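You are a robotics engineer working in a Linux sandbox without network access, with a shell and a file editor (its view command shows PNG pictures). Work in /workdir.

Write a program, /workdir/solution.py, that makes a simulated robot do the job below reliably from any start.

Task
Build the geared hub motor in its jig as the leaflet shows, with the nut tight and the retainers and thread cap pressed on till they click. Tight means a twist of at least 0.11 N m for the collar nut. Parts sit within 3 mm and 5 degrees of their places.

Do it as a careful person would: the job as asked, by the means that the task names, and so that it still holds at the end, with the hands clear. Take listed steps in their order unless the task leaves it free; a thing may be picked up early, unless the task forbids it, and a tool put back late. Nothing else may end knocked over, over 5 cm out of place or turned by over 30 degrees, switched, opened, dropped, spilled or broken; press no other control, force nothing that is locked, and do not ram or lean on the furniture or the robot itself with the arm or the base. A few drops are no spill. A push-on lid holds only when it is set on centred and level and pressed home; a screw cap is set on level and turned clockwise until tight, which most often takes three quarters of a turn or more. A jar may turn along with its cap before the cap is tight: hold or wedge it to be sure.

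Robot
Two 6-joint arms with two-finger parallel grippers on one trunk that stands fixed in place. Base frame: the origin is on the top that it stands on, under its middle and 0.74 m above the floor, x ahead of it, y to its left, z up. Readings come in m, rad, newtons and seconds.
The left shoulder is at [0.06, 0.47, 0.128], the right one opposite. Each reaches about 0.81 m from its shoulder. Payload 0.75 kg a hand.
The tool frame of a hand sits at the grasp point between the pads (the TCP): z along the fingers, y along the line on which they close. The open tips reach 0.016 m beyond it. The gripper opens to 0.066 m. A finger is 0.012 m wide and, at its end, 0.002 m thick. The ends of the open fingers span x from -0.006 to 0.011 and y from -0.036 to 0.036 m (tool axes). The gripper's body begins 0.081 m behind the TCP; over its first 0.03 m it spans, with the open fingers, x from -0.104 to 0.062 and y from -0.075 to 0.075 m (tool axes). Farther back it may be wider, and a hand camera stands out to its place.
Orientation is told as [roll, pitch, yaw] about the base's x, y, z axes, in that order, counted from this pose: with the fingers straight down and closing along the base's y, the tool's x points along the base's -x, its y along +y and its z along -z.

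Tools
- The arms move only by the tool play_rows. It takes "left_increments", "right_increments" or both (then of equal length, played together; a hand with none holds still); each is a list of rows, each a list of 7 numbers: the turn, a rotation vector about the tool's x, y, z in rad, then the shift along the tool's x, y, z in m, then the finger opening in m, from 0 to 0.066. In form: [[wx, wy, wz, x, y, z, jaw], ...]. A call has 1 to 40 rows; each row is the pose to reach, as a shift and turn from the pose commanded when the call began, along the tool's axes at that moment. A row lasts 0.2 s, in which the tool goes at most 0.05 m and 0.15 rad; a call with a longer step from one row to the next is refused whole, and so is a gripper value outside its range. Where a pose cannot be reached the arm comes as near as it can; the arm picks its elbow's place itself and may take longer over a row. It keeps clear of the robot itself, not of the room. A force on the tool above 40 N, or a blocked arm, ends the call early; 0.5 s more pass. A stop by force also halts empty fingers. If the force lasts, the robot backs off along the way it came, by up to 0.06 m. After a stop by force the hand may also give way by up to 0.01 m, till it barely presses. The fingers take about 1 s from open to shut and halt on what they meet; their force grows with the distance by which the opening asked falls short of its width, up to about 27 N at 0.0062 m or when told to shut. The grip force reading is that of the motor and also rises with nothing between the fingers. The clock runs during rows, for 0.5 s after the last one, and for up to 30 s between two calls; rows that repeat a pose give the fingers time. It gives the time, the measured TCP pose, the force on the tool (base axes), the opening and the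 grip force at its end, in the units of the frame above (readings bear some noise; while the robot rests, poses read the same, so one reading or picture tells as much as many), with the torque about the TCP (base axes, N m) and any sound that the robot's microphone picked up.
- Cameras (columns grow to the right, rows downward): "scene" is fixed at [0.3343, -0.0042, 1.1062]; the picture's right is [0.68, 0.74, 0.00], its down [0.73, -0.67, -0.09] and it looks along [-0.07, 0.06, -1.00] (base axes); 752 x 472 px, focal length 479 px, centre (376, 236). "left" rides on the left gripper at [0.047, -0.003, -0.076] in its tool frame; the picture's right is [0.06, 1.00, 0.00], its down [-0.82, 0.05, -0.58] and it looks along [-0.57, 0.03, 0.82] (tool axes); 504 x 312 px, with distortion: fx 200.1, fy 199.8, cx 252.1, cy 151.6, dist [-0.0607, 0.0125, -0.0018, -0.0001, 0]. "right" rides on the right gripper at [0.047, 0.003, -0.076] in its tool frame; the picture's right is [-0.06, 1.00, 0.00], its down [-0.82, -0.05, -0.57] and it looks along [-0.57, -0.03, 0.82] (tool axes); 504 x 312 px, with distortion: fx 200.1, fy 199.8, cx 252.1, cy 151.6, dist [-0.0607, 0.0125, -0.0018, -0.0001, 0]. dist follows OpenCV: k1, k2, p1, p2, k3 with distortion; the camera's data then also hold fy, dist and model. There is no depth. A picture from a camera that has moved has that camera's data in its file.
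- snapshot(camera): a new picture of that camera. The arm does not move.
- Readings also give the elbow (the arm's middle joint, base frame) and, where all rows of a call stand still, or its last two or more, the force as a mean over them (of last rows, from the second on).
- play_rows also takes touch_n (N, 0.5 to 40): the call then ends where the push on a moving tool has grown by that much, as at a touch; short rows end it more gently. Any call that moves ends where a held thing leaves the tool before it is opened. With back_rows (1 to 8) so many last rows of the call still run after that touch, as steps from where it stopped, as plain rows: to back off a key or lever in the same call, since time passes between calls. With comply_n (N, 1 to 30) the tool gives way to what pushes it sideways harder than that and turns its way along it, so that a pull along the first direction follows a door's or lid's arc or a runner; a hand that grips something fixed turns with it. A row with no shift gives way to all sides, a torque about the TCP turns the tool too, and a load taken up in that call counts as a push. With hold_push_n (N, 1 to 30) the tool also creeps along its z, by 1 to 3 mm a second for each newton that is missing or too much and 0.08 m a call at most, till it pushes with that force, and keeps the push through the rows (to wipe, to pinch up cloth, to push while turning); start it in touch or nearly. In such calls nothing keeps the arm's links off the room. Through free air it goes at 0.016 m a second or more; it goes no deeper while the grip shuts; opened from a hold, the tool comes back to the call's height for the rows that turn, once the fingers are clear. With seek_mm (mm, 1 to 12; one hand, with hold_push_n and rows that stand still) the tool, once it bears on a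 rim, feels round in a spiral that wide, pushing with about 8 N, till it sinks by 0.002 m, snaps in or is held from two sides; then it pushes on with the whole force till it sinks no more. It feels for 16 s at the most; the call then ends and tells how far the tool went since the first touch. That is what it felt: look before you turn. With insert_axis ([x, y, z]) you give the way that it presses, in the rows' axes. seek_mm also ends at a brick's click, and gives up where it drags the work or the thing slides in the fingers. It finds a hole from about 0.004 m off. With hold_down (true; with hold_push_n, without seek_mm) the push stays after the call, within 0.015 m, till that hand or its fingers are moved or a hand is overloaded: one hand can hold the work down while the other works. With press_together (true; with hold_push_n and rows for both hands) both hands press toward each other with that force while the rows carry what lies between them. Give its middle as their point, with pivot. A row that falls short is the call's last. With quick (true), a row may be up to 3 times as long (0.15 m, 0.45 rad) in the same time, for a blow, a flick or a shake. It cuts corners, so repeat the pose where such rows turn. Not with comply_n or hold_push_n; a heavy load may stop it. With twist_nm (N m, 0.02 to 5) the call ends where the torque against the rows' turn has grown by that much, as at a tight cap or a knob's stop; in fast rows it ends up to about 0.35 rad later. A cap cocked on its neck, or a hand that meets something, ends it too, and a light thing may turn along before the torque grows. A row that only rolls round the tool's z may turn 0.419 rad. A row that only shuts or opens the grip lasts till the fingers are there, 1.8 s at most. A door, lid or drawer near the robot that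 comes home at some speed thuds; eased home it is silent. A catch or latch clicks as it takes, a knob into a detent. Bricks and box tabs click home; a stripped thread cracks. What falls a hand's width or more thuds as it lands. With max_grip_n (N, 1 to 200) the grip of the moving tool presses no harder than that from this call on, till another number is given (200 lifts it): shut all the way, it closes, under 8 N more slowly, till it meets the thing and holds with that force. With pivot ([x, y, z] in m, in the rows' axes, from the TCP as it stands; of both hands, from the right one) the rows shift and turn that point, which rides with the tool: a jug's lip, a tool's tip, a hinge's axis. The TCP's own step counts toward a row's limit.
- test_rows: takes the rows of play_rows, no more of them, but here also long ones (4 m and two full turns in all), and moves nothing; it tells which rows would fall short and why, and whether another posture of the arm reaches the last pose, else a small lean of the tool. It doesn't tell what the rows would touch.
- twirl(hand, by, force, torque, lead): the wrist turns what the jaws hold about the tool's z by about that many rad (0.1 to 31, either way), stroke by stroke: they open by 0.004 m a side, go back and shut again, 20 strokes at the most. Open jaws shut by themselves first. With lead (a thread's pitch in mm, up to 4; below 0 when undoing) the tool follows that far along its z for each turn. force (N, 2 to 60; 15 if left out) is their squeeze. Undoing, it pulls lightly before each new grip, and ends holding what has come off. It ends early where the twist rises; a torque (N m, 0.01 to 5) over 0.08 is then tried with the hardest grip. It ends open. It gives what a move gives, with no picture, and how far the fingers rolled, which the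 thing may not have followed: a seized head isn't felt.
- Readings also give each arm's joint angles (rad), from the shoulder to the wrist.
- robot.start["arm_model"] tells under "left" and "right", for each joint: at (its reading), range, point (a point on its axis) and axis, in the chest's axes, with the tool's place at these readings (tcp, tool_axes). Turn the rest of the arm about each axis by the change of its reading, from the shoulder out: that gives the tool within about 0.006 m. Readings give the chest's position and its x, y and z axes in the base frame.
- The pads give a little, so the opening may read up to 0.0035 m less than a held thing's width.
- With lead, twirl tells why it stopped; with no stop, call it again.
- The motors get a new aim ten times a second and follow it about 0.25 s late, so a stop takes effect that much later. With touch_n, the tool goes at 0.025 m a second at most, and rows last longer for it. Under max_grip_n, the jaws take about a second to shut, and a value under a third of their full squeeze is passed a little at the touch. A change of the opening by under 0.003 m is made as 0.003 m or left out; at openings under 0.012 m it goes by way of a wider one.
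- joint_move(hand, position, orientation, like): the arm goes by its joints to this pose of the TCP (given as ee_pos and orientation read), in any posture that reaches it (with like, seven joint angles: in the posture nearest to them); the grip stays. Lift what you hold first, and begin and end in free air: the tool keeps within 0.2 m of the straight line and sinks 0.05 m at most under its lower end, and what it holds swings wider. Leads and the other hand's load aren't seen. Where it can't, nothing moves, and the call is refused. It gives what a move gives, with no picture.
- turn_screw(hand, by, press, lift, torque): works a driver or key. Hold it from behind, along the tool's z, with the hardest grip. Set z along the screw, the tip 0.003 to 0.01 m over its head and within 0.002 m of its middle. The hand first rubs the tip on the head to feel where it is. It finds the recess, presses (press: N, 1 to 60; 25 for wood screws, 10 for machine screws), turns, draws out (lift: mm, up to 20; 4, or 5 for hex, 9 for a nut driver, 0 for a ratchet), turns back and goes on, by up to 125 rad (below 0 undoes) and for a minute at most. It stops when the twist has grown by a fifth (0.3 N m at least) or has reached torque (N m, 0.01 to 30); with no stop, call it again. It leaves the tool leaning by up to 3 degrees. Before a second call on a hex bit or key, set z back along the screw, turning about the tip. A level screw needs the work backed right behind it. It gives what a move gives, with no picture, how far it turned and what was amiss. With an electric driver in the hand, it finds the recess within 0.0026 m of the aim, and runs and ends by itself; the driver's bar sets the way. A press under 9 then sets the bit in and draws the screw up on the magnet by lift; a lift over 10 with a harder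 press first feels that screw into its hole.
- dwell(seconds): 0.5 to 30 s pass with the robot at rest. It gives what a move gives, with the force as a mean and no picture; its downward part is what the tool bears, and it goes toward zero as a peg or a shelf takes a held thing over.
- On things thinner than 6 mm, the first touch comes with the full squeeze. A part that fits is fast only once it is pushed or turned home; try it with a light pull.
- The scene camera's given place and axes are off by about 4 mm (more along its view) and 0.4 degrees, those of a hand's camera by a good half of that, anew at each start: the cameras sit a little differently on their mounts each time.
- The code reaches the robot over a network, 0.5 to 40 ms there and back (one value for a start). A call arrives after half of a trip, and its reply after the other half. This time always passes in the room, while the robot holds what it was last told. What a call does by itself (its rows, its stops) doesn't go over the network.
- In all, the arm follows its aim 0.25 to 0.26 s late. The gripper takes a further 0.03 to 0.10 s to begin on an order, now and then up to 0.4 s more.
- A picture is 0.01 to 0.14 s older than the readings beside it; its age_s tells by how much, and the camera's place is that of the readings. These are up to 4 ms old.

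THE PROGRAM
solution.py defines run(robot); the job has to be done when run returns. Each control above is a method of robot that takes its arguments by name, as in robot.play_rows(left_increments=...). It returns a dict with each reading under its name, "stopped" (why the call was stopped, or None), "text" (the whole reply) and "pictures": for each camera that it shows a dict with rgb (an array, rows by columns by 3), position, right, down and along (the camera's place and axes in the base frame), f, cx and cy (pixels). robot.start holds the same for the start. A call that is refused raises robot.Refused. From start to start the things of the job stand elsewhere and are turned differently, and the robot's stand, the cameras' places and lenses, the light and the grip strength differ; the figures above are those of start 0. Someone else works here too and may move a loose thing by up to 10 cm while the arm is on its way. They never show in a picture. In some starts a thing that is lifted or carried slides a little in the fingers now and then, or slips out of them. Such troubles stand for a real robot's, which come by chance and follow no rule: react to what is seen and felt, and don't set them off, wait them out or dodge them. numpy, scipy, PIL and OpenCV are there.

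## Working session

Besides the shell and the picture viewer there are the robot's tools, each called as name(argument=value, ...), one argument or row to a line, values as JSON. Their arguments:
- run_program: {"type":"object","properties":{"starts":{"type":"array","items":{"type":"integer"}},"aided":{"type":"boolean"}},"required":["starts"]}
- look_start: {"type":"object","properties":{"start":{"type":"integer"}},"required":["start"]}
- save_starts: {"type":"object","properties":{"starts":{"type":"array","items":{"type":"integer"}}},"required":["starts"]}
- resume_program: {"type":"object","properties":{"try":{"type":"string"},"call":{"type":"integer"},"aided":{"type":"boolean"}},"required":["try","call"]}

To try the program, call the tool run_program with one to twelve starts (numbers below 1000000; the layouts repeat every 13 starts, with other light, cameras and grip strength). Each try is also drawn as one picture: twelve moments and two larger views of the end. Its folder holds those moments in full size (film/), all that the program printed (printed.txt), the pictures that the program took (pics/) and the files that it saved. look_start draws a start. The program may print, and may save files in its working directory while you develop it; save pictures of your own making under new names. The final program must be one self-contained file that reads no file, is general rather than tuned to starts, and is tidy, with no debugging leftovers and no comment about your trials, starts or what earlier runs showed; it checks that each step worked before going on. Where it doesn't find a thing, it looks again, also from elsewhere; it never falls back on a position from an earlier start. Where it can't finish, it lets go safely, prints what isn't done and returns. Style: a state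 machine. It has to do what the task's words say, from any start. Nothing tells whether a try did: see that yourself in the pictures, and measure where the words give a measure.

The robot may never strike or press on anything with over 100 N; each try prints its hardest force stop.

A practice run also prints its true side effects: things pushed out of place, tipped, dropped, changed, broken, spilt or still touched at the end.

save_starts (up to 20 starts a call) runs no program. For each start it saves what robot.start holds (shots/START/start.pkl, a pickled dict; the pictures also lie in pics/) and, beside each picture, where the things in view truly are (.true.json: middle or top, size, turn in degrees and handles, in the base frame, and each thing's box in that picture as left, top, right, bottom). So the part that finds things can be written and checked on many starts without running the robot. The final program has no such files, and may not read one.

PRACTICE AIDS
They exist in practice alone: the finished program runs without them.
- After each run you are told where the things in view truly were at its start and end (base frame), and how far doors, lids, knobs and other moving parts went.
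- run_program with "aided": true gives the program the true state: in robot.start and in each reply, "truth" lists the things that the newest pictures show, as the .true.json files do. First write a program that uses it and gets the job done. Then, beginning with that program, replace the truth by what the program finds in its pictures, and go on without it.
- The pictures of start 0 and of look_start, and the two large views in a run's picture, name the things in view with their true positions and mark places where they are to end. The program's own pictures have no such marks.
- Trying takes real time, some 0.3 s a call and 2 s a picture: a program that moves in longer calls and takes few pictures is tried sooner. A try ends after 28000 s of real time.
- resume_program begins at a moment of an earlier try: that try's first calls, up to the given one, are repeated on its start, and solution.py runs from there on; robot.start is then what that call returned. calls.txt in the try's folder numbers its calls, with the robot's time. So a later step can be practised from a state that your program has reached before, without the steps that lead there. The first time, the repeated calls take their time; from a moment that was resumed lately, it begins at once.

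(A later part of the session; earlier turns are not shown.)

```bash
cd /workdir && cat src/80_plan.py src/37_find.py src/35_shapes.py
```

```text
# ---------------------------------------------------------------- choosing an arm and a grip

TURNS = np.arange(0, 360, 15)
HOVER = 12 * MM
NUT_AXIS = np.array([1.0, -0.4, 16]) * MM
RIGHTINGS = np.array([(40, 20), (30, 30), (40, 30), (42, 40), (40, 95), (42, 110)])     # the hand's lean and the part's tilt
SPOTS = level_grid((0.14, -0.38), (0.35, 0.39), 0.04, 0.0).reshape(-1, 3)


@dataclass
class Seat:
    """Where a step takes a part: a frame that rides on its base, with z along the way in."""
    step: Step
    base: Part
    place: Pose

    @property
    def pose(self):
        return self.base.pose @ self.place

    def at(self, z):
        """The frame on the seat's axis at a height."""
        return self.pose @ Pose(UP * (z - self.pose.p[2]))

    def miss(self, point):
        """How far a point lies from the seat's axis."""
        return np.linalg.norm(self.pose.local(point)[:2])


@dataclass
class Plan:
    """A way to take a part to a seat: the pose in the hand of the frame that meets the seat, and its turn on the seat.

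    That frame is the part's own, unless the part is let go at a slant.
    """
    merit: float
    arm: Arm
    part: Part
    hold: Pose
    slant: Pose
    seat: Seat
    spin: float

    @property
    def held(self):
        """The part's pose in the hand."""
        return self.hold @ self.slant

    @held.setter
    def held(self, pose):
        self.hold = pose @ self.slant.inverse()

    @property
    def grasp(self):
        return self.part.stand @ self.held.inverse()

    def hand(self, z, twist=0.0):
        """The hand's pose that has the part's underside at a height on the seat's axis."""
        return self.seat.at(z) @ upright((0, 0, 0), self.spin + twist) @ self.hold.inverse()


def opening(kind):
    return min(OPEN, (GRIPS[kind].width + GRIPS[kind].spare) * MM)


def holds_of(part):
    """The holds and slants to try for a part, each with a cost: by lean, and by side if it is gripped by its wall.

    A small part that has toppled is turned only so far that it drops onto its underside or, from its top, onto its side.
    """
    grip, shape = GRIPS[part.kind], part.shape
    height = max(grip.height * MM, 2 * MM if part.status is Status.ASTRAY else 1.2 * MM - part.pose.p[2])
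    for lean, side in itertools.product(grip.leans, (1, -1) if grip.offset else (1,)):
        ahead = (shape.height - height) / 2 * np.tan(lean * DEG) if grip.offset else 0
        tips = np.array([ahead, side * grip.offset * MM, height + TIP[0] * abs(np.sin(lean * DEG))])
        hand = hand_at(tips, attitude(0, lean * DEG, -side * grip.roll * DEG))
        yield hand.inverse(), Pose(), 0.015 * abs(lean - grip.leans[0])
    for (lean, tilt), side in itertools.product(RIGHTINGS * DEG if part.toppled and shape.radius < SMALL else [], (1, -1)):
        middle = UP * (shape.radius * np.sin(tilt) + shape.height / 2 * abs(np.cos(tilt)))
        hand = hand_at(middle, attitude(0, side * lean), TIP - UP * 3 * MM)
        yield hand.inverse(), Pose(middle, turn([0, side * tilt, 0])) @ Pose(-UP * shape.height / 2), tilt


def merit_of(arm, poses, posts, width, weight=0.0, slack=1.0):
    """How well an arm can take its hand through poses: room for the hand, and an easy posture. Minus infinity if it cannot."""
    if not all(arm.spans(pose, slack) for pose in poses):
        return -np.inf
    cloud = hand_balls(width)
    margin = 1.2 * MM + 0.045 * np.linalg.norm(cloud[:, [0, 2]] - TIP[[0, 2]], axis=1)
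    rooms = np.full(len(cloud), 2.0)
    for pose in poses[::-1]:
        rooms = np.minimum(rooms, gaps(cloud, pose, posts) / margin)
        if rooms.min() < 0.7 * slack:
            return -np.inf
    postures = [arm.posture(pose, posts, slack, weight) for pose in (poses[0], poses[-1])]
    foot = arm.foot_gap(poses[-1])
    if any(q is None for q in postures) or foot < -0.008:
        return -np.inf
    q = postures[0]
    stretch = np.linalg.norm(poses[0].apply(WRIST) - arm.shoulder)
    strain = (0.1 * abs(q[5]) + 0.25 * abs(q[3]) + 0.6 * max(0.9 - q[4], 0)
              + 80 * max(FOOT_GAP - foot, 0) + 15 * max(stretch - 0.57, 0) + 0.8 * max(arm.burden(q, weight) - 8.5, 0))
    return 0.7 * (rooms.min() + rooms[cloud[:, 2] < 0.009].min()) - strain


class Planner:
    """Chooses arms, grips and turns from what the cell knows."""

    def __init__(self, cell):
        self.cell = cell
        self.barred = []

    def merits(self, arm, hold, frames, posts, width, every=15, **limits):
        """For each turn of a held part about its axis, the merit of taking it through some frames."""
        merits = np.full(len(TURNS), -np.inf)
        for n in np.flatnonzero(TURNS % every == 0):
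            poses = [frame @ upright((0, 0, 0), TURNS[n] * DEG) @ hold.inverse() for frame in frames]
            merits[n] = merit_of(arm, poses, posts, width, **limits)
            merits[n] -= sum(strides(poses[-1], pose, 0.03, 35 * DEG) < 1 for pose in self.barred)
        return merits

    def seats(self, step):
        """The free seats of a step."""
        base = self.cell.having(step.base, Status.FITTED)[-1]
        if step.base == "carrier":
            filled = [part.pose.p for part in self.cell.having(step.kind, Status.FITTED)]
            frames = [pin for pin in base.pins() if all(np.linalg.norm((pin.p - point)[:2]) > 0.02 for point in filled)]
        elif step.kind == "axle":
            frames = [upright(base.pose.p, yaw_of(self.cell.having("jig")[0].pose))]
        elif step.kind == "carrier":
            gears = np.mean([gear.pose.p for gear in self.cell.having("gear")], 0)
            arm = min(self.cell.arms.values(), key=lambda arm: np.linalg.norm(arm.shoulder - gears))
            frames = [base.pose @ upright((0, 0, 0), arm.bearing(base.pose.p) + np.pi - yaw_of(base.pose))]
        else:
            frames = [base.pose]
        return [Seat(step, base, base.pose.inverse() @ frame @ Pose(UP * (step.seat * MM - frame.p[2]))) for frame in frames]

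    def lift(self, part):
        """How far a part has to rise to be free."""
        on_axle = any(np.linalg.norm(axle.pose.local(part.pose.p)[:2]) < 0.01 for axle in self.cell.having("axle", Status.FITTED))
        return max(GRIPS[part.kind].lift * MM, on_axle * (AXLE_TOP * MM + HOVER - part.pose.p[2]))

    def takes(self, arm, hold, part):
        posts = np.array([*self.cell.posts(part), *part.pin_posts()])
        frames = [raised(part.stand, self.lift(part)), part.stand]
        return self.merits(arm, hold, frames, posts, opening(part.kind), GRIPS[part.kind].facets, weight=GRIPS[part.kind].weight)

    def puts(self, arm, hold, seat, slack=1.0):
        kind, frames = seat.step.kind, [seat.at(z) for z in np.linspace(seat.step.entry * MM + HOVER, seat.step.let_go * MM, 3)]
        return self.merits(arm, hold, frames, self.cell.posts(), opening(kind), weight=GRIPS[kind].weight, slack=slack)

    def plans(self, parts, seats):
        """The best plan, if there is one, for each pair of a part and a seat."""
        best, keyed = {}, (TURNS[:, None] - TURNS) % GRIPS[parts[0].kind].period == 0
        for arm, (hold, slant, cost) in itertools.product(self.cell.arms.values(), holds_of(parts[0])):
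            takes = [self.takes(arm, hold @ slant, part) for part in parts]
            if np.max(takes) == -np.inf:
                continue
            puts = [self.puts(arm, hold, seat) for seat in seats]
            for (i, take), (j, put) in itertools.product(enumerate(takes), enumerate(puts)):
                merits = np.where(keyed, np.minimum(take[:, None], put) + 0.3 * (take[:, None] + put) - cost, -np.inf)
                a, b = TURNS[list(np.unravel_index(merits.argmax(), merits.shape))] * DEG
                if merits.max() > (best[i, j].merit if (i, j) in best else -np.inf):
                    back = upright((0, 0, 0), -a)
                    best[i, j] = Plan(merits.max(), arm, parts[i], hold @ back, back.inverse() @ slant @ back, seats[j], b - a)
        return best

    def direct(self, step):
        """The plan for a step. Where there are several parts and seats, the hardest pair of their best matching goes first."""
        parts, seats = self.cell.having(step.kind, Status.LOOSE), self.seats(step)
        best = self.plans(parts, seats)
        places = np.arange(max(len(parts), len(seats))) % len(seats)
        matchings = [sorted((best[pair] for pair in enumerate(order) if pair in best), key=lambda plan: plan.merit)
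                     for order in itertools.permutations(places)]
        chosen = max(matchings, key=lambda plans: (len(plans), sum(-np.exp(-plan.merit) for plan in plans)))
        return chosen[0] if chosen else None

    def detour(self, step, part, held=None):
        """A plan that sets a part down where it can be taken to its seat from: at its home, or on a free spot."""
        jig, posts = self.cell.having("jig")[0], self.cell.posts(part)
        room = gaps_aside(*SPOTS[:, :2].T, posts).min(0) - part.shape.radius
        spots = sorted(SPOTS[room > 0.02], key=lambda spot: np.linalg.norm(spot - part.pose.p) + np.linalg.norm(spot - jig.pose.p))
        spots = [part.home] * bool(part.home) + [Pose(spot) for spot in spots if part.kind != "axle"]
        for spot, drop in itertools.product(spots, (0, 4, 8) if held else (0,)):
            z = spot.p[2] / MM
            seat = Seat(Step(part.kind, "bench", PEG_TOP if z > 1 else z + drop, z + drop, z + drop + 3, z), jig, jig.pose.inverse() @ spot)
            if held:
                plan = Plan(0, held.arm, part, held.hold, held.slant, seat, 0.0)
                plan = plan if self.turn_anew(plan) else None
            else:
                plan = self.plans([part], [seat]).get((0, 0))
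            if plan and self.plans([Part(part.kind, spot)], self.seats(step)):
                return plan
        return None

    def turn_anew(self, plan):
        """Choose the held part's turn on its seat again, for the hold that it now has."""
        merits = self.puts(plan.arm, plan.hold @ upright((0, 0, 0), -plan.spin), plan.seat, 0.4)
        merits = np.where(TURNS % GRIPS[plan.part.kind].period == 0, merits + 0.5 * (TURNS == 0), -np.inf)
        plan.spin += TURNS[merits.argmax()] * DEG
        return merits.max() > -np.inf

    def prod(self, part, floor, clear):
        """An arm, and the part's top in its hand as the fingertips press on it: upright, with one of them on its high side."""
        grip, options = GRIPS[part.kind], []
        frames = [Pose(at_height(part.top, z)) for z in (clear, (clear + floor) / 2, floor)]
        posts = np.array([row for row in self.cell.posts(part) if row[2] > floor + 1 * MM or np.linalg.norm(row[:2] - part.top[:2]) > 0.07])
        slope = part.pose.R[:, 2] / DEG
        for arm, lean in itertools.product(self.cell.arms.values(), (0, 10, -10, 20, -20, 30)):
            hold = hand_at(np.array([0, grip.offset * MM, 0]), attitude(0, lean * DEG), TIP + [TIP[0] * np.sign(lean), 0, 0]).inverse()
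            for angle, merit in zip(TURNS, self.merits(arm, hold, frames, posts, grip.prod * MM)):
                turned = hold @ upright((0, 0, 0), -angle * DEG)
                cost = 0.12 * abs(lean) + 0.2 * abs(slope @ heading(angle * DEG))
                options.append((merit - cost - 0.05 * strides(arm.pose, frames[0] @ turned.inverse(), 0.05, 1), arm, turned))
        merit, arm, hold = max(options, key=lambda option: option[0])
        if merit == -np.inf:
            raise Setback(f"no arm can press on the {part.kind}")
        self.barred.append(frames[-1] @ hold.inverse())
        return arm, hold

    def wrench(self, nut):
        """The arm that can best stand upright over the nut."""
        def merit(arm):
            poses = [hand_at(nut.top + UP * rise, attitude(arm.bearing(nut.top)), NUT_AXIS) for rise in (0.015, -0.008)]
            return merit_of(arm, poses, self.cell.posts(nut), opening("nut"))

        arm = max(self.cell.arms.values(), key=merit)
        if merit(arm) == -np.inf:
            raise Setback("no arm can stand upright over the nut")
        return arm


# ---------------------------------------------------------------- finding things by their colours

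BENCH_COLOUR = np.array([0.61, 1.0, 0.765])
SEARCH_PITCH = 1.5 * MM
TINTS = ("bench", "pale", "dark", "black", "red", "copper", "yellow", "blue")

# For each thing: the height of its top face, and rings (radius, tint) on and around that face; in mm.
LOOKS = {
    "jig": (42, [(28, "black"), (54, "yellow"), (61, "yellow"), (11, "pale")]),
    "shell": (82, [(54, "black"), (59, "black"), (64, "black"), (80, "bench")]),
    "bell": (27, [(17, "yellow"), (26, "yellow"), (35, "yellow")]),
    "drive cover": (8, [(5, "dark"), (26, "pale"), (42, "pale"), (54, "pale"), (63, "bench")]),
    "top cover": (8, [(28, "blue"), (42, "blue"), (53, "blue"), (63, "bench")]),
    "carrier": (8, [(15, "pale"), (26, "pale"), (38, "pale"), (47, "bench")]),
    "stator": (20, [(17, "dark"), (25, "copper"), (30, "copper"), (46, "bench")]),
    "washer on stand": (-6, [(8, "pale"), (15, "pale"), (21, "pale"), (38, "bench")]),
    "gear": (12, [(2, "dark"), (12, "pale"), (15, "pale"), (23, "bench")]),
    "bearing": (8, [(3, "dark"), (11, "red"), (21, "bench")]),
    "seal": (8, [(9, "black"), (12, "black"), (15, "black"), (24, "bench")]),
    "washer": (4, [(4, "not pale"), (9, "pale"), (13, "pale"), (19, "bench")]),
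    "nut": (12, [(2, "dark"), (8, "pale"), (18, "bench")]),
    "spacer": (12, [(2, "dark"), (8, "yellow"), (16, "bench")]),
    "cap": (12, [(2, "not dark"), (2, "yellow"), (6.5, "yellow"), (15, "bench")]),
    "retainer": (8, [(1.5, "red"), (4.5, "red"), (12, "bench")]),
}


def ramp(value, low, high):
    return np.clip((value - low) / (high - low), 0, 1)


def tints_of(view):
    """How much each pixel has of each tint, with the bench top as the reference for light and colour cast."""
    colour = view.smooth() * (BENCH_COLOUR / view.bench_colour).astype(np.float32)
    light = colour.max(-1)
    r, g, b = np.moveaxis(colour / (light[..., None] + 1e-3), -1, 0)
    dark = ramp(light, 0.8, 0.55)
    return np.stack([ramp(g - r, 0.1, 0.25) * ramp(g - b, 0, 0.12),
                     ramp(np.minimum(r, b), 0.68, 0.82) * ramp(g, 0.8, 0.88) * ramp(light, 0.55, 0.8),
                     dark,
                     dark * ramp(g - r, 0.25, 0.12) * ramp(b, 0.55, 0.75),
                     ramp(r - g, 0.1, 0.28) * ramp(g - b, 0.25, 0.15) * ramp(light, 0.5, 0.8),
                     ramp(r - g, 0.15, 0.35) * ramp(g - b, 0.05, 0.15),
                     ramp(g - b, 0.12, 0.3) * ramp(r - g, -0.18, -0.05) * ramp(r - g, 0.42, 0.32) * ramp(light, 0.4, 0.65),
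                     ramp(b - r, 0.25, 0.45) * ramp(b - g, 0.05, 0.2)], -1)


def tints_on(kind):
    """The tints of a thing, from its middle outwards."""
    return [name for _, name in LOOKS.get(kind, (0, []))[1] if name in TINTS[1:]]


def peaks(values, apart, count):
    """The highest cells of a map that lie some way apart, with their values."""
    for _ in range(count):
        row, column = np.unravel_index(values.argmax(), values.shape)
        yield (row, column), values[row, column]
        cv2.circle(values, (int(column), int(row)), int(apart / SEARCH_PITCH), 0, -1)


class TintMap:
    """The tints that some views show at each place of a part of the bench, on any level."""

    def __init__(self, views, low=BENCH_LOW, high=BENCH_HIGH):
        self.views, self.low, self.high = views, low, high

    @functools.lru_cache(3)
    def level(self, z):
        grid = level_grid(self.low, self.high, SEARCH_PITCH, z * MM).astype(np.float32)
        total, weights = np.zeros(grid.shape[:2] + (len(TINTS),), np.float32), np.zeros(grid.shape[:2], np.float32)
        for view in self.views:
            above = view.pose.p[2] - z * MM
            first, last = (np.clip((view.pose.p[:2] + side * 1.5 * above - self.low) / SEARCH_PITCH, 0, None).astype(int)
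                           for side in (-1, 1))
            window = slice(first[0], last[0]), slice(first[1], last[1])
            points = grid[window]
            if points.size:
                distance = np.linalg.norm(points - view.pose.p, axis=-1)
                weight = view.sees(points) * (above / distance) ** 6 * (0.2 / distance) ** 2
                total[window] += weight[..., None] * sample(tints_of(view), view.pixels(points))
                weights[window] += weight
        return total / (weights[..., None] + 1e-9), (weights > 0).astype(np.float32)

    def likeness(self, look, base):
        """For each place, how well the rings of a thing's look match there, from 0 to 1."""
        top, rings = LOOKS[look]
        tints, seen = self.level(top + base)
        logs = []
        for radius, name in rings:
            tint = tints[..., TINTS.index(name.split()[-1])]
            steps = np.arange(-int(radius / 1.5) - 1, int(radius / 1.5) + 2) * SEARCH_PITCH / MM
            ring = ramp(np.abs(np.hypot(steps[:, None], steps) - radius), 1.5, 0).astype(np.float32)
            share, known = (cv2.filter2D(image, -1, ring / ring.sum(), borderType=cv2.BORDER_CONSTANT)
                            for image in (seen - tint if name.startswith("not") else tint, seen))
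            logs.append(np.log(np.clip(share / np.maximum(known, 0.5), 0.01, 0.8) / 0.8 * (0.9 + 0.1 * share)))
        return np.exp(0.5 * np.min(logs, 0) + 0.5 * np.mean(logs, 0))

    def places(self, look, base, count):
        """The most likely places of a thing that rests at some height, with their likeness."""
        likeness = cv2.GaussianBlur(self.likeness(look, base), (0, 0), 0.8)
        return [(at_height(self.low + SEARCH_PITCH * np.array(cell), base * MM), value)
                for cell, value in peaks(likeness, LOOKS[look][1][-1][0] * MM, count)]

    def blots(self, tint, shape, posts, count=4):
        """The likeliest middles of a thing of some tint that lies anyhow, on the bench or on a post."""
        grid = level_grid(self.low, self.high, SEARCH_PITCH, 0.0).astype(np.float32)
        ground = np.max([row[2] * (gaps_aside(*grid.T[:2], row) < 0).T for row in posts], 0)
        least, most = min(shape.radius, shape.height / 2), np.hypot(shape.radius, shape.height / 2)
        best = np.zeros(ground.shape, np.float32)
        for z in np.arange(least, 0.17, 0.004):
            share = self.level(z / MM)[0][..., TINTS.index(tint)]
            inner, outer = (cv2.GaussianBlur(share, (0, 0), spread * shape.radius / SEARCH_PITCH) for spread in (0.6, 1.0))
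            better = (inner - outer > best) & (z > ground + least - 0.003) & (z < ground + most + 0.003)
            best[better], grid[better, 2] = (inner - outer)[better], z
        return [grid[cell].astype(float) for cell, strength in peaks(best, 1.2 * shape.radius, count) if strength > 0.05]

    def palest_way(self, centre, near, far, z):
        """The heading in which a strip that leads away from a point is palest."""
        angles = np.arange(360) * DEG
        strips = [[centre + distance * heading(angle) + aside * heading(angle + np.pi / 2) for distance in np.linspace(near, far, 12)
                   for aside in (-0.024, -0.018, 0.018, 0.024)] for angle in angles]
        cells = (np.array(strips)[..., :2] - self.low) / SEARCH_PITCH
        pale = sample(self.level(z)[0][..., TINTS.index("pale")].copy(), cells[..., ::-1]).mean(1)
        return angles[np.argmax(sum(np.roll(pale, n) for n in range(-5, 6)))]


# ---------------------------------------------------------------- the parts' shapes (mm, from the middle of the underside)

ANY = np.zeros(3)
LIGHT = np.array([1, 1, 1]) / 3
PALE = np.array([0.6, 0, 0.4])
RED = np.array([0.7, -0.5, -0.2])
YELLOW = np.array([0.6, 0.1, -0.7])
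BLUE = np.array([-0.2, -0.5, 0.7])


def circle(radius, z, inside, centre=(0, 0)):
    """A level circle; inside is the colour that grows across it towards its middle."""
    angles = np.linspace(0, 2 * np.pi, 8 if radius < 2 else 24 if radius < 6.5 else 48 if radius < 25 else 90, endpoint=False)
    out = np.c_[np.cos(angles), np.sin(angles), 0 * angles]
    return Outline((radius * out + [*centre, z]) * MM, np.cross(UP, out), -inside)


def polygon(sides, across, z, inside):
    """A level regular polygon with one flat facing y."""
    corners = [heading((2 * n - 1) * np.pi / sides + np.pi / 2) * across / 2 / np.cos(np.pi / sides) + UP * z
               for n in range(sides + 1)]
    return Outline.join([segment((0.85 * a + 0.15 * b) * MM, (0.15 * a + 0.85 * b) * MM, 7 + int(across / 10), -inside)
                         for a, b in zip(corners, corners[1:])])


class Shape:
    """Tubes (bore, radius, bottom, top) that make up a body, its edges, and flanks and rims that show only as a silhouette."""

    def __init__(self, tubes, edges, flanks=(), rims=(), underside=(), reversible=False):
        self.tubes = np.array(tubes, float) * MM
        self.edges, self.flanks, self.rims, self.reversible = Outline.join(edges), flanks, rims, reversible
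        self.radius, self.height = self.tubes[:, 1].max(), self.tubes[:, 3].max()
        mirrored = Outline(self.edges.points * [1, 1, -1] + UP * self.height, self.edges.tangents, self.edges.contrasts)
        self.underside = [mirrored] if reversible else underside

    def hides(self, points, eye):
        """Which of the points lie behind the body; all in the body's own axes."""
        bore, radius, bottom, top = (self.tubes + np.array([1, -1, 1, -1]) * 0.2 * MM).T[..., None]
        way = unit(eye - points) + 1e-9
        first, last = np.maximum(np.sort([(z - points[:, 2]) / way[:, 2] for z in (bottom, top)], 0), 0.7 * MM)
        nearest = np.clip(-(points * way)[:, :2].sum(1) / (way[:, :2] ** 2).sum(1), first, last)
        r = np.linalg.norm(points[:, :2] + np.array([nearest, first, last])[..., None] * way[:, :2], axis=-1)
        return ((last > first) & (r[0] < radius) & (r.max(0) > bore)).any(0)

    def outline(self, view, pose):
        eye = pose.local(view.pose.p)
        level = Outline.join([self.edges, *(self.underside if tilt_of(pose) > 30 * DEG else []),
                              *(rim.only(((eye - rim.points) * rim.points)[:, :2].sum(1) * (eye - rim.points)[:, 2] < 0) for rim in self.rims)])
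        pieces = [Outline(level.points, level.tangents * np.sign(eye - level.points)[:, 2:], level.contrasts)]
        for radius, bottom, top, inside, *centre in self.flanks:
            middle = np.array([*(centre or (0, 0)), 0]) * MM
            gap = (eye - middle)[:2]
            if np.linalg.norm(gap) > 2 * radius * MM:
                for side in (-1, 1):
                    foot = middle + radius * MM * heading(
                        np.arctan2(gap[1], gap[0]) + side * np.arccos(radius * MM / np.linalg.norm(gap)))
                    ends = [foot + UP * bottom * MM, foot + UP * top * MM][::side]
                    pieces.append(segment(*ends, int(np.clip((top - bottom) / 1.5, 4, 30)), -inside))
        outline = Outline.join(pieces)
        outline = outline.only(view.sees(pose.apply(outline.points)))
        return outline.only(~self.hides(outline.points, eye))


PIN_CIRCLE, PIN_TOP = 30.0, 29.0
PINS = [PIN_CIRCLE * heading(n * 120 * DEG)[:2] for n in range(3)]

SHAPES = {
    "jig": Shape([(48, 65.4, 32, 40), (57.4, 65.4, 40, 44), (0, 13.5, 8, 38)],
                 [circle(48, 39.9, -YELLOW), circle(48, 32, -YELLOW), circle(65.4, 43.6, YELLOW), circle(65.4, 32.2, YELLOW),
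                  polygon(4, 27.8, 38.3, LIGHT), polygon(4, 14.7, 38.3, -LIGHT), polygon(4, 151, 7, -LIGHT)]),
    "drive cover": Shape([(9, 57, 0, 5), (9, 50.8, 5, 9.8), (16.1, 20.5, 9.8, 18)],
                         [circle(56.8, 4.8, PALE), circle(9.1, 9.8, -PALE), circle(20.6, 17.8, ANY)]),
    "bearing": Shape([(6.2, 16, 0, 10)],
                     [circle(9.3, 9.8, -RED), circle(12.9, 9.8, RED), circle(15.3, 9.8, PALE)], reversible=True),
    "axle": Shape([(0, 6, 0, 186), (0, 8.5, 48, 51)],
                  [circle(8.4, 50.7, -LIGHT), circle(8.4, 48.3, -LIGHT), circle(4.4, 186, ANY)],
                  [(5.9, 30, 45, ANY), (5.9, 55, 105, ANY), (5.9, 107, 157, ANY), (5.9, 160, 183, ANY)]),
    "carrier": Shape([(6.1, 42, 0, 10), (6.1, 8, 10, 38)],
                     [circle(42, 9.1, ANY), circle(18.9, 10, -LIGHT), circle(20.6, 10, LIGHT), circle(6.1, 37.8, -LIGHT)]
                     + [circle(3.7, PIN_TOP - 1, LIGHT, pin) for pin in PINS],
                     [(3.8, 13, 26, ANY, *pin) for pin in PINS]),
    "gear": Shape([(4, 17, 0, 12)],
                  [circle(7.1, 12, LIGHT), circle(9.4, 12, -LIGHT), circle(5.1, 12, -LIGHT), circle(17.4, 12, PALE)], reversible=True),
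    "retainer": Shape([(0, 7, 0.7, 8.3), (0, 6, 0, 9)],
                      [circle(5.8, 9.3, ANY), circle(6.7, 0.7, RED)], [(7, 1, 8, RED)], [circle(6.9, 8.4, RED)], [circle(4.5, 0, -LIGHT)]),
    "bell": Shape([(8.8, 14, 0, 22), (8.8, 45, 22, 25), (36, 42, 26, 49), (42, 45, 26, 50)],
                  [circle(41.2, 50.1, -YELLOW), circle(38.8, 49.3, -LIGHT), circle(8, 25.2, -YELLOW)], rims=[circle(44.4, 50.7, YELLOW)]),
    "stator": Shape([(6.1, 37, 5, 20), (6.1, 13, 0, 36.5)],
                    [circle(12.8, 36.4, LIGHT), circle(6.2, 37.6, -LIGHT), circle(37.2, 4.9, -LIGHT)], rims=[circle(37.1, 20.5, -LIGHT)]),
    "shell": Shape([(52, 57, 0, 91), (57, 67, 79, 82), (57, 67, 9, 12), (48.5, 52, 27, 42)],
                   [circle(66.85, 81, -LIGHT), circle(66.85, 10, -LIGHT), circle(56.8, 90.8, LIGHT), circle(52.2, 91, -LIGHT),
                    circle(51.5, 1.5, LIGHT), circle(48.4, 26.5, -LIGHT)]
                   + [circle(1.3, 82, LIGHT, 62 * heading(n * 20 * DEG)[:2]) for n in range(18)], [(57, 16, 74, -LIGHT)]),
    "top cover": Shape([(13.7, 57, 0, 5), (16, 20.5, 6, 15.5)],
                       [circle(57.1, 5, BLUE), circle(17.5, 15.7, -LIGHT), circle(14, 0.5, ANY)]),
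    "seal": Shape([(6, 18, 0.5, 8)],
                  [circle(17.9, 0.5, -LIGHT), circle(6.1, 1, LIGHT)], [(18, 1, 7.5, -LIGHT)], [circle(17.9, 7.8, -LIGHT)], reversible=True),
    "spacer": Shape([(6.2, 10, 0, 14)],
                    [circle(9.9, 13.9, YELLOW), circle(6.4, 13.5, -YELLOW)], [(10, 1, 12, YELLOW)], reversible=True),
    "washer": Shape([(6.9, 15, 0, 4)],
                    [circle(14.6, 4.1, ANY), circle(7.1, 4.1, -LIGHT)], reversible=True),
    "nut": Shape([(5.5, 12, 0, 2.5), (5.5, 10.5, 2.5, 13.5)],
                 [polygon(6, 19.7, 13.5, PALE), polygon(6, 10.8, 13.6, -PALE), circle(11.5, 1, ANY)], underside=[circle(5.7, 0, -PALE)]),
    "cap": Shape([(0, 8.9, 1.9, 13), (0, 8, 0, 14)],
                 [circle(7.9, 14.3, ANY), circle(8.9, 1.9, YELLOW)], [(9, 2, 12, YELLOW)], [circle(8.7, 13, YELLOW)], [circle(6, 0, -LIGHT)]),
}
```

```bash
cd /workdir && cat build.py exp/trace.py t28.py t30.py t69.py t70.py; ls exp
```

```text
import sys,glob
src=''.join(open(p).read() for p in sorted(glob.glob('/workdir/src/[1-9]*.py')))
if len(sys.argv)>1: src+=open('/workdir/devlib.py').read()+open('/workdir/exp/trace.py').read()+'\n'+'\n'.join(open(a).read() if a.endswith('.py') else a for a in sys.argv[2:])+'\n'
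compile(src,'solution.py','exec'); open('/workdir/solution.py','w').write(src); print(len(src.splitlines()),'lines')


# ---- development harness: logging, tiles, checkpoints
NAMES={'drive cover':'drive cover','sealed bearing':'bearing','long axle':'axle','planet carrier':'carrier','planet gear':'gear','rotor bell':'bell','small stator':'stator','hub shell':'shell','top cover':'top cover','dust seal':'seal','brass spacer':'spacer','thick washer':'washer','gear retainer':'retainer','collar nut':'nut','thread cap':'cap'}
class T: moves=[]; B=None; map=None; shots={}; events=[]; t0=time.time(); fits=[]; last=None
def to_map(p):
    if T.map is None: return np.array(p,float)
    return T.map.apply(p)
def truth_of(view,kind,near):
    c=[t for t in getattr(view,'truth',None) or [] if NAMES.get(t['name'])==kind]
    if not c: return None
    return min(c,key=lambda t:np.linalg.norm(to_map(t['centre'])-near))
_snap=Arm.snapshot
def snapshot(self):
    v=_snap(self); v.truth=self.robot.rec[-1][2].get('truth'); v.n=self.robot.n; T.last=v; return v
Arm.snapshot=snapshot
_locate=BenchMap.locate
def locate(self,view):
    before=view.pose; r=_locate(self,view)
    log('    look',view.hand,'#%d'%view.n,'n%d'%r[0],'jump',view.pose.minus(before)[:3]*1000,'left',view.pose.minus(self.models[view.hand].true_camera(view.q))[:3]*1000); return r
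BenchMap.locate=locate
_outline_of=Cell.outline_of
def outline_of(self,*parts):
    f=_outline_of(self,*parts); f.kind=parts[0].kind; return f
Cell.outline_of=outline_of
_best=best_fit
def best_fit(views,outline_of,guesses,loose,tries=600):
    fit=_best(views,outline_of,guesses,loose,tries); B=T.B
    if B.state in (State.SURVEY,) or not views: return fit
    kind=getattr(outline_of,'kind',None) or B.part.kind
    sh=SHAPES[kind]; c=fit.pose.apply(UP*sh.height/2); t=truth_of(views[-1],kind,c); g=min(guesses,key=lambda g:np.linalg.norm(fit.pose.minus(g)*[1,1,1,.01,.01,.01])); d=fit.pose.minus(g)
    log('    fit',kind,'s%.2f'%fit.support,'n%d'%fit.count,'at',np.round(fit.pose.p*1000,1),'d',np.round(d[:3]*1000,1),np.round(d[3:]/DEG,1),'tilt %.1f'%(tilt_of(fit.pose)/DEG),'' if t is None else 'ERR %s tilt %s'%(np.round((c-to_map(t['centre']))*1000,1),t['tilt']))
    T.fits.append(dict(step=B.done,state=B.state.name,kind=kind,pose=fit.pose,guess=g,support=fit.support,views=[v.n for v in views],truth=t and dict(t,centre=to_map(t['centre'])),tries=tries,hand=views[0].pose@B.cell.arms[views[0].hand].model.fingers))
    for v in views:
        if v.n not in T.shots:
            w=slim(v); w.rgb=cv2.imencode('.png',v.rgb,[cv2.IMWRITE_PNG_COMPRESSION,1])[1]; w.covered=cv2.imencode('.png',v.covered)[1]; w.stains=w.looks=None; T.shots[v.n]=w
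    return fit
_play=Arm.play
def play(self,aims,**k):
    n=len(self.sounds); q0,a0=self.q,self.aim
    try: _play(self,aims,**k)
    finally:
        B=T.B; txt=''
        T.moves.append(dict(n=self.robot.n,hand=self.hand,q0=q0,a0=a0,aims=np.array(aims[-12:]),q=self.q,F=self.force,T=self.torque,state=B.state.name,step=B.done,held=len(self.load)>0,slack=self.slack.state.copy(),by=sys._getframe(1).f_code.co_name+'/'+sys._getframe(2).f_code.co_name))
        if B.plan is not None and B.plan.arm is self and B.state.name in ('GRASP','ALIGN','INSERT','RELEASE','PRESS','TIGHTEN','RECOVER'):
            if B.part.status is Status.HELD: h=B.carried(); txt='part %s tilt %.1f'%(np.round(B.plan.seat.pose.local(h.p)*[1e3,1e3,0]+[0,0,h.p[2]*1e3],1),tilt_of(B.plan.seat.pose.inverse()@h)/DEG)
            else: p=self.pose.apply(TIP); txt='tip %s'%np.round((p-at_height(B.part.pose.p,0))*1e3,1)
            log('      %d'%self.robot.n,txt,'F',self.force,'T %.2f'%self.torque[2],'w %.1f'%(self.width*1e3),self.sounds[n:] or '')
        elif self.sounds[n:]: log('      heard',self.sounds[n:])
Arm.play=play
def short(e):
    e=str(e)
    for k,v in (('passed its limit','FORCE'),('left the tool','SLIP'),('blocked','BLOCK'),('fell short','SHORT'),('no free way','NOWAY')):
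        if k in e: return v
    return e[-22:].replace(' ','_')
def wrapped(name):
    f=getattr(Builder,name)
    def g(self):
        if name=='choose' and self.visits[State.CHOOSE]==1: checkpoint(self); save_shots()
        log(name.upper(),self.done,STEPS[min(self.done,len(STEPS)-1)].kind,'call',self.robot.n,'t %.0f'%self.robot.rec[-1][2].get('time_s',0) if self.robot.rec else '','real %.0f'%(time.time()-T.t0))
        try: r=f(self)
        except (Setback,self.robot.Refused) as e:
            log('  SETBACK',e); T.events.append('%d%s:%s'%(self.done,name[:4],short(e))); raise
        if name=='survey': after_survey(self)
        if name=='choose' and r is State.REACH:
            p=self.plan; a=p.arm.stance(p.grasp); b=p.arm.stance(p.hand(p.seat.pose.p[2])); log('  plan',p.arm.hand,'to',p.seat.step.base,'m%.1f'%p.merit,'at',np.round(p.part.pose.p*1e3),'lean %.0f twist %.0f -> %.0f'%(a[5]/DEG,a[3]/DEG,b[3]/DEG))
        if r is State.SEARCH and name!='choose' or (name=='insert' and r is not State.RELEASE) or name in('search','set_aside') or (name=='press' and self.visits[State.PRESS]>1) or (name=='reach' and r is State.CHOOSE) or (name=='check' and r is State.CHECK): T.events.append('%d%s'%(self.done,name[:4]))
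        if name=='check' and r is State.CHOOSE and self.plan is not None: T.events.append('%dASTRAY'%self.done); log('  ASTRAY')
        if name=='choose' and r is State.REACH and self.plan.seat.step.base=='bench': T.events.append('%ddetour'%self.done)
        if name=='search': log('  missing',self.cell.missing(),'truth',[(t['name'],t['centre'],t['tilt']) for t in (T.last.truth or []) if NAMES.get(t['name'])==self.step.kind])
        return r
    setattr(Builder,name,g)
for _s in State:
    if _s is not State.FINISH: wrapped(_s.name.lower())
def after_survey(B):
    tr={}
    for name,k,o in B.robot.rec:
        for t in o.get('truth') or []: tr[t['name'],round(t['centre'][0],2),round(t['centre'][1],2)]=t
    log('  parts',[(p.kind,*np.round(p.pose.p[:2]*1e3).astype(int).tolist()) for p in B.cell.parts],'missing',B.cell.missing())
    pairs=[(t['centre'][:2],p.pose.p[:2]) for t in tr.values() for p in B.cell.having(NAMES.get(t['name'])) if np.linalg.norm(p.pose.p[:2]-t['centre'][:2])<.018 and p.kind not in('axle','shell')]
    if len(pairs)>4:
        a,b=np.array(pairs).transpose(1,0,2); ca,cb=a.mean(0),b.mean(0); a0,b0=a-ca,b-cb; ang=np.arctan2((a0[:,0]*b0[:,1]-a0[:,1]*b0[:,0]).sum(),(a0*b0).sum()); R=turn(UP*ang); sc=np.linalg.norm(b0)/np.linalg.norm(a0); R[:2]*=sc
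        T.map=Pose(np.r_[cb,0]-R@np.r_[ca,0],R); log('  map',T.map.p*1e3,ang/DEG,'scale %.4f'%sc,'rms',np.std(T.map.apply(np.c_[a,0*a[:,0]])[:,:2]-b)*1e3)
def slim(v):
    v=copy.copy(v); v.blurred=None; return v
def checkpoint(B):
    full=B.cell.bench.views; B.cell.bench.views=[slim(v) for v in full]
    for v in B.cell.bench.views: v.rgb=v.covered=None; v.looks=v.looks.astype(np.float32)
    dump('ck%02d.pkl'%B.done,(B,B.robot.n,T.map)); B.cell.bench.views=full
def save_shots():
    dump('fits.pkl',(T.fits,T.shots)); dump('moves.pkl',T.moves)
RESUME=None; UNTIL=99; EXPERIMENT=None
def run(robot):
    robot=Spy(robot)
    try:
        if RESUME:
            B,robot.n,T.map=undump(RESUME,robot); B.visits[State.CHOOSE]=0
            for a in B.cell.arms.values(): assert np.abs(np.array(robot.start[a.hand+'_ee_pos'])-a.read.p).max()<.004,'replay diverged'
        else: B=Builder(robot)
        T.B=B; del STEPS[UNTIL:]; (EXPERIMENT or Builder.run)(B)
    except Exception:
        import traceback; print(traceback.format_exc()[-500:]); log(traceback.format_exc())
    save_shots(); print('calls',robot.n,'real %.0f cpu %.0f mem %d'%(time.time()-T.t0,time.process_time(),__import__('resource').getrusage(0).ru_maxrss/1000),' '.join(k+('x%d'%n if n>1 else '') for k,n in ((k,len(list(g))) for k,g in itertools.groupby(T.events)))[-300:])
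from dev import *
def cell_of(s):
    arms,B,V,H,T,scene=undump(f'v/s{s}.pkl'); C=Cell.__new__(Cell); C.arms,C.bench,C.parts,C.rests,C.phantoms=arms,B,[],{},[]
    for a in arms.values(): a.sounds=[]; a.model=B.models[a.hand]; a.slack.model=a.model
    for v in V+H: v.bench_colour=np.median(v.rgb[bench_mask(v.rgb)>0],0)
    C.fixed=fixed_posts(V)
    return C,V,H,T
if __name__=='__main__':
  SUP={}; _bf=best_fit
  import dev
  def bf(views,o,g,f,tries=600):
      r=_bf(views,o,g,f,tries); SUP[id(r.pose)]=r.support; SUP[len(SUP)]=r; return r
  dev.best_fit=bf
  for s in map(int,sys.argv[2:]):
    C,V,H,T=cell_of(s); t0=time.time(); C.take_stock(H if sys.argv[1]=='h' else V); off=undump('v/known.pkl')[s][0]; bad=[]
    for t in T:
        k=NAMES[t['name']]; d=min([np.linalg.norm((p.pose.p-off-t['centre'])[:2]) for p in C.having(k)],default=9)
        if d>.0045: bad.append('%s %.1f'%(k,d*1000))
    ax=C.having('axle')
    print(s,'%.0fs'%(time.time()-t0),'missing',C.missing(),'bad',bad,'axle',ax and (round(yaw_of(ax[0].pose)/DEG,1),round(tilt_of(ax[0].pose)/DEG,1)),'jig %.1f'%(wrap(yaw_of(C.parts[0].pose),np.pi/2)/DEG),' '.join('%s%d'%(p.kind[:3],SUP[id(p.pose)]*100) for p in C.parts if SUP[id(p.pose)]<.55),flush=True)
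    if sys.argv[1]!='h': dump(f'v/cell{s}.pkl',(C.parts,C.rests))
from t28 import *
import dev
def follow(self,path,learn=True): self.q=path[-1].copy(); self.aim=self.q; self.rows_n=getattr(self,'rows_n',0)+len(path)
Arm.follow=follow
Cell.look=lambda self,arm: None
for s in map(int,sys.argv[1:]):
    C,V,H,T=cell_of(s); C.parts,C.rests=undump(f'v/cell{s}.pkl'); [setattr(a,'slack',Slack(a.model)) for a in C.arms.values()]; P=Planner(C); out=[]; t00=time.time()
    for st in STEPS:
        t0=time.time(); pl=P.direct(st); dt=time.time()-t0; note=''
        if pl is None:
            p=C.having(st.kind,Status.LOOSE)[0]; d=P.detour(st,p); note=' DETOUR'
            if d: p.pose=p.home=d.seat.pose@upright((0,0,0),d.spin); pl=P.direct(st)
        if pl is None:
            out.append('%s NONE'%st.kind); p.pose=P.seats(st)[0].pose; p.status=Status.FITTED; continue
        arm,p=pl.arm,pl.part; g=pl.grasp; sn=arm.stance(g)
        try:
            C.make_way_for(arm); arm.jaw=arm.width=opening(st.kind); lift=P.lift(p); stage='reach'
            arm.travel(raised(g,lift).moved(-lift*at_height(g.R[:,2],0)),C.posts()); arm.line(raised(g,lift)); arm.jaw=0; arm.width=GRIPS[st.kind].width*MM
            arm.load=load_balls(p.shape,pl.hold); w=arm.slack.weight=GRIPS[st.kind].weight; tq=[arm.burden(arm.model.rough_joints(x)[0],w) for x in (g,pl.hand(st.entry*MM+HOVER))]; note+=' T%.1f/%.1f'%tuple(tq) if max(tq)>8.3 and w else ''; p.status=Status.HELD; stage='carry'; arm.travel(pl.hand(st.entry*MM+HOVER),C.posts())
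        except Setback as e: note+=' FAIL-'+stage
        arm.line(pl.hand(st.entry*MM+HOVER)); arm.load=NO_LOAD; arm.slack.weight=0; p.status=Status.FITTED; p.pose=pl.seat.pose@upright((0,0,0),pl.spin); tw=arm.stance(arm.pose)[3]
        try:
            stage='sight'; low=st.kind in('drive cover','bearing','carrier','gear','retainer') and st.seat<100
            z=p.top[2] if low else (p.top[2]+.198)/2
            C.sight(at_height(C.parts[0].pose.p,z),.135 if low else .135+max(.198-z,0),arm)
            if st.let_go-st.seat>1.5 and st.kind not in('shell','nut') or st.kind=='cap':
                stage='prod'; top=p.top[2]; p.pose=raised(p.pose,(st.let_go-st.seat)*MM); a,h=P.prod(p,top,max(p.top[2]+.015,(st.entry+12)*MM)); p.pose=raised(p.pose,-(st.let_go-st.seat)*MM)
                note+=' p%s%.0f'%(a.hand[0],a.stance(Pose(p.top)@h.inverse())[5]/DEG); P.barred.clear()
            if st.kind=='nut': stage='wrench'; note+=' w'+P.wrench(p).hand[0]
        except Setback as e: note+=' FAIL-'+stage
        if pl.merit<1 or 'FAIL' in note or 'DET' in note or ' T' in note or st.kind=='bell' or os.environ.get('ALL'): out.append('%s %s%.0f m%.1f%s'%(st.kind[:4],arm.hand[0],sn[5]/DEG,pl.merit,note))
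    print(s,'%.0fs'%(time.time()-t00),'|'.join(out),flush=True)
import sys; A=sys.argv[1:]; sys.argv=['x','']
from dev import *
def unpack(v):
    v=copy.copy(v); v.rgb=cv2.imdecode(v.rgb,-1); v.covered=cv2.imdecode(v.covered,-1); return v
def drops(run='055'):
    for f in sorted(glob.glob('runs/%s_start*/drops.pkl'%run)):
        for i,d in enumerate(undump(f)):
            d['name']=f.split('start')[1].split('/')[0]+'.%d'%i; yield d
def crop(v,p,r,size=150):
    c=v.pixels(p[None])[0]; h=r*200/np.linalg.norm(v.pose.p-p); k=size/2/h
    return cv2.warpAffine(v.rgb,np.array([[k,0,size/2-k*c[0]],[0,k,size/2-k*c[1]]]),(size,size),flags=cv2.INTER_CUBIC),(lambda px:(px-c)*k+size/2)
if __name__=='__main__':
    T=[]
    for d in drops():
        if len(d['views'])>3 and d['kind']!='axle':
            for v in d['views'][3:5]:
                im=crop(unpack(v),d['truth']['centre'],SHAPES[d['kind']].radius*1.3+.012)[0]; cv2.putText(im,'%s %s %d'%(d['name'],d['kind'][:4],d['truth']['tilt']),(2,12),0,.4,(255,0,255)); T.append(im)
    while len(T)%10: T.append(T[0]*0)
    save('v/a.png',np.vstack([np.hstack(T[i:i+10]) for i in range(0,len(T),10)]))
import sys; B=sys.argv[1:]
from t69 import *
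def cell_of(d):
    C=Cell.__new__(Cell); C.parts,C.rests,C.fixed,C.phantoms=d['parts'],d['rests'],d['fixed'],[]; return C
def blobs(C,kind,tints,count=6):
    shape,posts=SHAPES[kind],C.posts(); tint=TINTS.index([n for _,n in LOOKS[kind][1] if n!='bench'][-1])
    grid=level_grid(tints.low,tints.high,SEARCH_PITCH,0); aside=gaps_aside(*grid.reshape(-1,3).T[:2],posts)
    least,most=min(shape.radius,shape.height/2),np.hypot(shape.radius,shape.height/2)
    zs=np.arange(least,0.2,0.005); S=[]
    for z in zs:
        gap=np.minimum(z,np.hypot(np.maximum(aside,0),np.maximum(z-posts[:,2:3],0)).min(0)).reshape(grid.shape[:2])
        share=tints.level(z/MM)[0][...,tint]; tints.levels.clear()
        inner,outer=(cv2.GaussianBlur(share,(0,0),k*shape.radius/SEARCH_PITCH) for k in (0.6,1.0))
        S.append((inner-outer)*((gap>least/2)&(gap<most)))
    S=np.array(S); pts=grid+zs[:,None,None,None]*UP; out=[]
    for _ in range(count):
        i=np.unravel_index(S.argmax(),S.shape); out.append((pts[i],S[i])); S[np.linalg.norm((pts-pts[i])*[1,1,.5],axis=-1)<1.2*shape.radius]=0
    return out
if __name__=='__main__':
  for d in drops():
    if d['kind']=='axle' or not d['truth'] or len(d['views'])<4: continue
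    C=cell_of(d); V=[unpack(v) for v in d['views'][:3]]; t0=time.time()
    b=blobs(C,d['kind'],TintMap(V,d['at'][:2]-.16,d['at'][:2]+.16)); e=[p-d['truth']['centre'] for p,_ in b]; k=int(np.argmin(np.linalg.norm(e,axis=1)))
    print(d['name'],d['kind'],d['truth']['tilt'],'rank',k,np.round(e[k]*1e3),np.round([s for _,s in b],2),'%.0fs'%(time.time()-t0))
bend.py
common.py
drop.py
e1.py
e10.py
e11.py
e12.py
e13.py
e14.py
e15.py
e16.py
e17.py
e18.py
e19.py
e2.py
e20.py
e21.py
e22.py
e23.py
e24.py
e25.py
e26.py
e27.py
e28.py
e3.py
e4.py
e45.py
e5.py
e51.py
e6.py
e7.py
e8.py
e9.py
hand.py
trace.py
```

```bash
cd /workdir && cat exp/drop.py; cat dev.py; (python t28.py a 3 7 > v/o1.txt 2>&1 &  python t30.py 5 10 > v/o2.txt 2>&1; wait); cat v/o1.txt v/o2.txt
```

```text
def EXPERIMENT(B):
    B.visits[State.SURVEY]=1; B.survey(); C=B.cell; rng=np.random.default_rng(int(abs(B.robot.start['left_ee_pos'][1])*1e4)); R=[]
    _rows=Arm.rows; cut={}
    def rows(self,aims):
        r=_rows(self,aims)
        if 'k' in cut:
            for row in r[self.hand+'_increments'][-3:]: row[6]=min(.066,cut['k'])
        return r
    Arm.rows=rows; _follow=Arm.follow
    small=['retainer','retainer','retainer','nut','cap','spacer','seal','washer','bearing','gear','gear']; rng.shuffle(small)
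    for kind in small+list(rng.permutation(['stator','carrier','top cover'])[:1])+['bell','axle']:
        try:
            B.done=max(i for i,s in enumerate(STEPS) if s.kind==kind); B.begin_step(); B.visits[State.CHOOSE]=2
            part=[p for p in C.having(kind,Status.LOOSE) if not getattr(p,'used',0)][0]; jig=C.having('jig')[0]; z=B.step.entry
            seat=Seat(Step(kind,'bench',z,z,z,z),jig,Pose(UP*z*MM)); B.plan=B.planner.plans([part],[seat]).get((0,0))
            if B.plan is None: log('NOPLAN',kind); continue
            B.state=State.REACH
            if B.reach() is not State.GRASP: continue
            B.state=State.GRASP; B.grasp(); B.state=State.CARRY; B.look_at_hold(); arm=B.arm; share=rng.uniform(.25,.85) if kind not in('bell','axle') or rng.random()<.5 else 0
            def follow(self,path,learn=True):
                Arm.follow=_follow; cut['k']=self.width+.006
                try: _follow(self,path[:max(int(len(path)*share),1)+2][:38] if share else [self.q]*3,False)
                finally: cut.clear()
                raise Setback('dropped')
            Arm.follow=follow
            try: arm.travel(B.plan.hand(z*MM+HOVER),C.posts(),.7)
            except Setback as e: log('  ',e)
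            Arm.follow=_follow; part.pose=B.carried(); at=part.pose.p.copy()
            for _ in range(2):
                try: arm.unload(opening(kind)); arm.rise(.03); break
                except Setback: pass
            C.parts.remove(part); before=list(C.parts); B.state=State.SURVEY
            views=C.sight(at_height(at,0),.27,count=3); C.take_stock(views,at[:2]-.16,at[:2]+.16)
            new=[p for p in C.parts if p not in before and p.kind==kind]
            for p in C.parts:
                if p not in before: p.used=1
            known=[p.pose.p[:2] for p in before if p.kind==kind]+[r['truth']['centre'][:2] for r in R if r['kind']==kind and r['truth']]
            ts=[dict(t,centre=to_map(t['centre'])) for v in views for t in v.truth or [] if NAMES.get(t['name'])==kind]
            ts=[t for t in ts if all(np.linalg.norm(t['centre'][:2]-k)>.006 for k in known)]; t=ts[0] if ts else None; close=[]
            if t and (t['tilt']>3 or not new):
                try: close=C.sight(t['centre'],.15,count=2)
                except Setback: pass
            log('DROP',kind,'from',np.round(at*1e3),'->',t and (np.round(t['centre']*1e3),t['tilt']),'found',[np.round(p.pose.p*1e3) for p in new])
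            pack=[]
            for v in views+close:
                w=slim(v); w.rgb=cv2.imencode('.png',v.rgb)[1]; w.covered=cv2.imencode('.png',v.covered)[1]; w.stains=w.looks=None; pack.append(w)
            R.append(dict(kind=kind,at=at,truth=t,found=[p.pose for p in new],views=pack,parts=copy.deepcopy(before),rests=C.rests,fixed=C.fixed)); dump('drops.pkl',R)
        except (Setback,IndexError) as e:
            log('SKIP',kind,e); Arm.follow=_follow
            for a in C.arms.values():
                try:
                    if a.jaw==0: a.unload(.04); a.rise(.04)
                except Setback: pass
    T.events.clear()
import glob,pickle,json,sys,time
for f in sorted(glob.glob('/workdir/src/[1-9]*.py')): exec(compile(open(f).read(),f,'exec'))
from tools import sheet,save,load,truth
exec(open('/workdir/devlib.py').read().replace("open('log.txt', 'w')","sys.stdout"))
np.set_printoptions(precision=2,suppress=True,linewidth=170)
NAMES={'drive cover':'drive cover','sealed bearing':'bearing','long axle':'axle','planet carrier':'carrier','planet gear':'gear','rotor bell':'bell','small stator':'stator','hub shell':'shell','top cover':'top cover','dust seal':'seal','brass spacer':'spacer','thick washer':'washer','gear retainer':'retainer','collar nut':'nut','thread cap':'cap'}
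Traceback (most recent call last):
  File "/workdir/t28.py", line 15, in <module>
    C,V,H,T=cell_of(s); t0=time.time(); C.take_stock(H if sys.argv[1]=='h' else V); off=undump('v/known.pkl')[s][0]; bad=[]
                                        ~~~~~~~~~~~~^^^^^^^^^^^^^^^^^^^^^^^^^^^^^^
  File "/workdir/src/70_cell.py", line 213, in take_stock
    for part in self.ranked(self.standing_finds(kind, tints)):
                ~~~~~~~~~~~^^^^^^^^^^^^^^^^^^^^^^^^^^^^^^^^^^
  File "/workdir/src/70_cell.py", line 198, in ranked
    return [part for _, part in sorted(finds, key=lambda find: doubt(find[1]) - find[0])]
                                ~~~~~~^^^^^^^^^^^^^^^^^^^^^^^^^^^^^^^^^^^^^^^^^^^^^^^^^^
  File "/workdir/src/70_cell.py", line 184, in standing_finds
    for pose, likeness in self.likely_places(kind, tints):
                          ~~~~~~~~~~~~~~~~~~^^^^^^^^^^^^^
  File "/workdir/src/70_cell.py", line 180, in likely_places
    if likeness > LEAST_LIKENESS and self.is_free(kind, point)]
                                     ~~~~~~~~~~~~^^^^^^^^^^^^^
  File "/workdir/src/70_cell.py", line 165, in is_free
    taken = np.array([*self.fixed, *itertools.chain(*(part.posts() for part in self.parts))])
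                                    ~~~~~~~~~~~~~~~^^^^^^^^^^^^^^^^^^^^^^^^^^^^^^^^^^^^^^^^
  File "/workdir/src/70_cell.py", line 165, in <genexpr>
    taken = np.array([*self.fixed, *itertools.chain(*(part.posts() for part in self.parts))])
                                                      ~~~~~~~~~~^^
  File "/workdir/src/60_job.py", line 149, in posts
    slope = np.sin(tilt_of(self.stand))
                           ^^^^^^^^^^
  File "/workdir/src/60_job.py", line 139, in stand
    rise = UP * GRIPS[self.kind].height * MM
                ~~~~~^^^^^^^^^^^
KeyError: 'jig'
Traceback (most recent call last):
  File "/workdir/t30.py", line 9, in <module>
    t0=time.time(); pl=P.direct(st); dt=time.time()-t0; note=''
                       ~~~~~~~~^^^^
  File "/workdir/src/80_plan.py", line 173, in direct
    best = self.plans(parts, seats)
  File "/workdir/src/80_plan.py", line 158, in plans
    takes = [self.takes(arm, hold @ slant, part) for part in parts]
             ~~~~~~~~~~^^^^^^^^^^^^^^^^^^^^^^^^^
  File "/workdir/src/80_plan.py", line 146, in takes
    posts = np.array([*self.cell.posts(part), *part.pin_posts()])
                       ~~~~~~~~~~~~~~~^^^^^^
  File "/workdir/src/70_cell.py", line 70, in posts
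    return np.array([*self.fixed, *itertools.chain(*self.rests.values(), *(part.posts() for part in standing))])
                                   ~~~~~~~~~~~~~~~^^^^^^^^^^^^^^^^^^^^^^^^^^^^^^^^^^^^^^^^^^^^^^^^^^^^^^^^^^^^
  File "/workdir/src/70_cell.py", line 70, in <genexpr>
    return np.array([*self.fixed, *itertools.chain(*self.rests.values(), *(part.posts() for part in standing))])
                                                                           ~~~~~~~~~~^^
  File "/workdir/src/60_job.py", line 149, in posts
    slope = np.sin(tilt_of(self.stand))
                           ^^^^^^^^^^
  File "/workdir/src/60_job.py", line 139, in stand
    rise = UP * GRIPS[self.kind].height * MM
                ~~~~~^^^^^^^^^^^
KeyError: 'jig'
```

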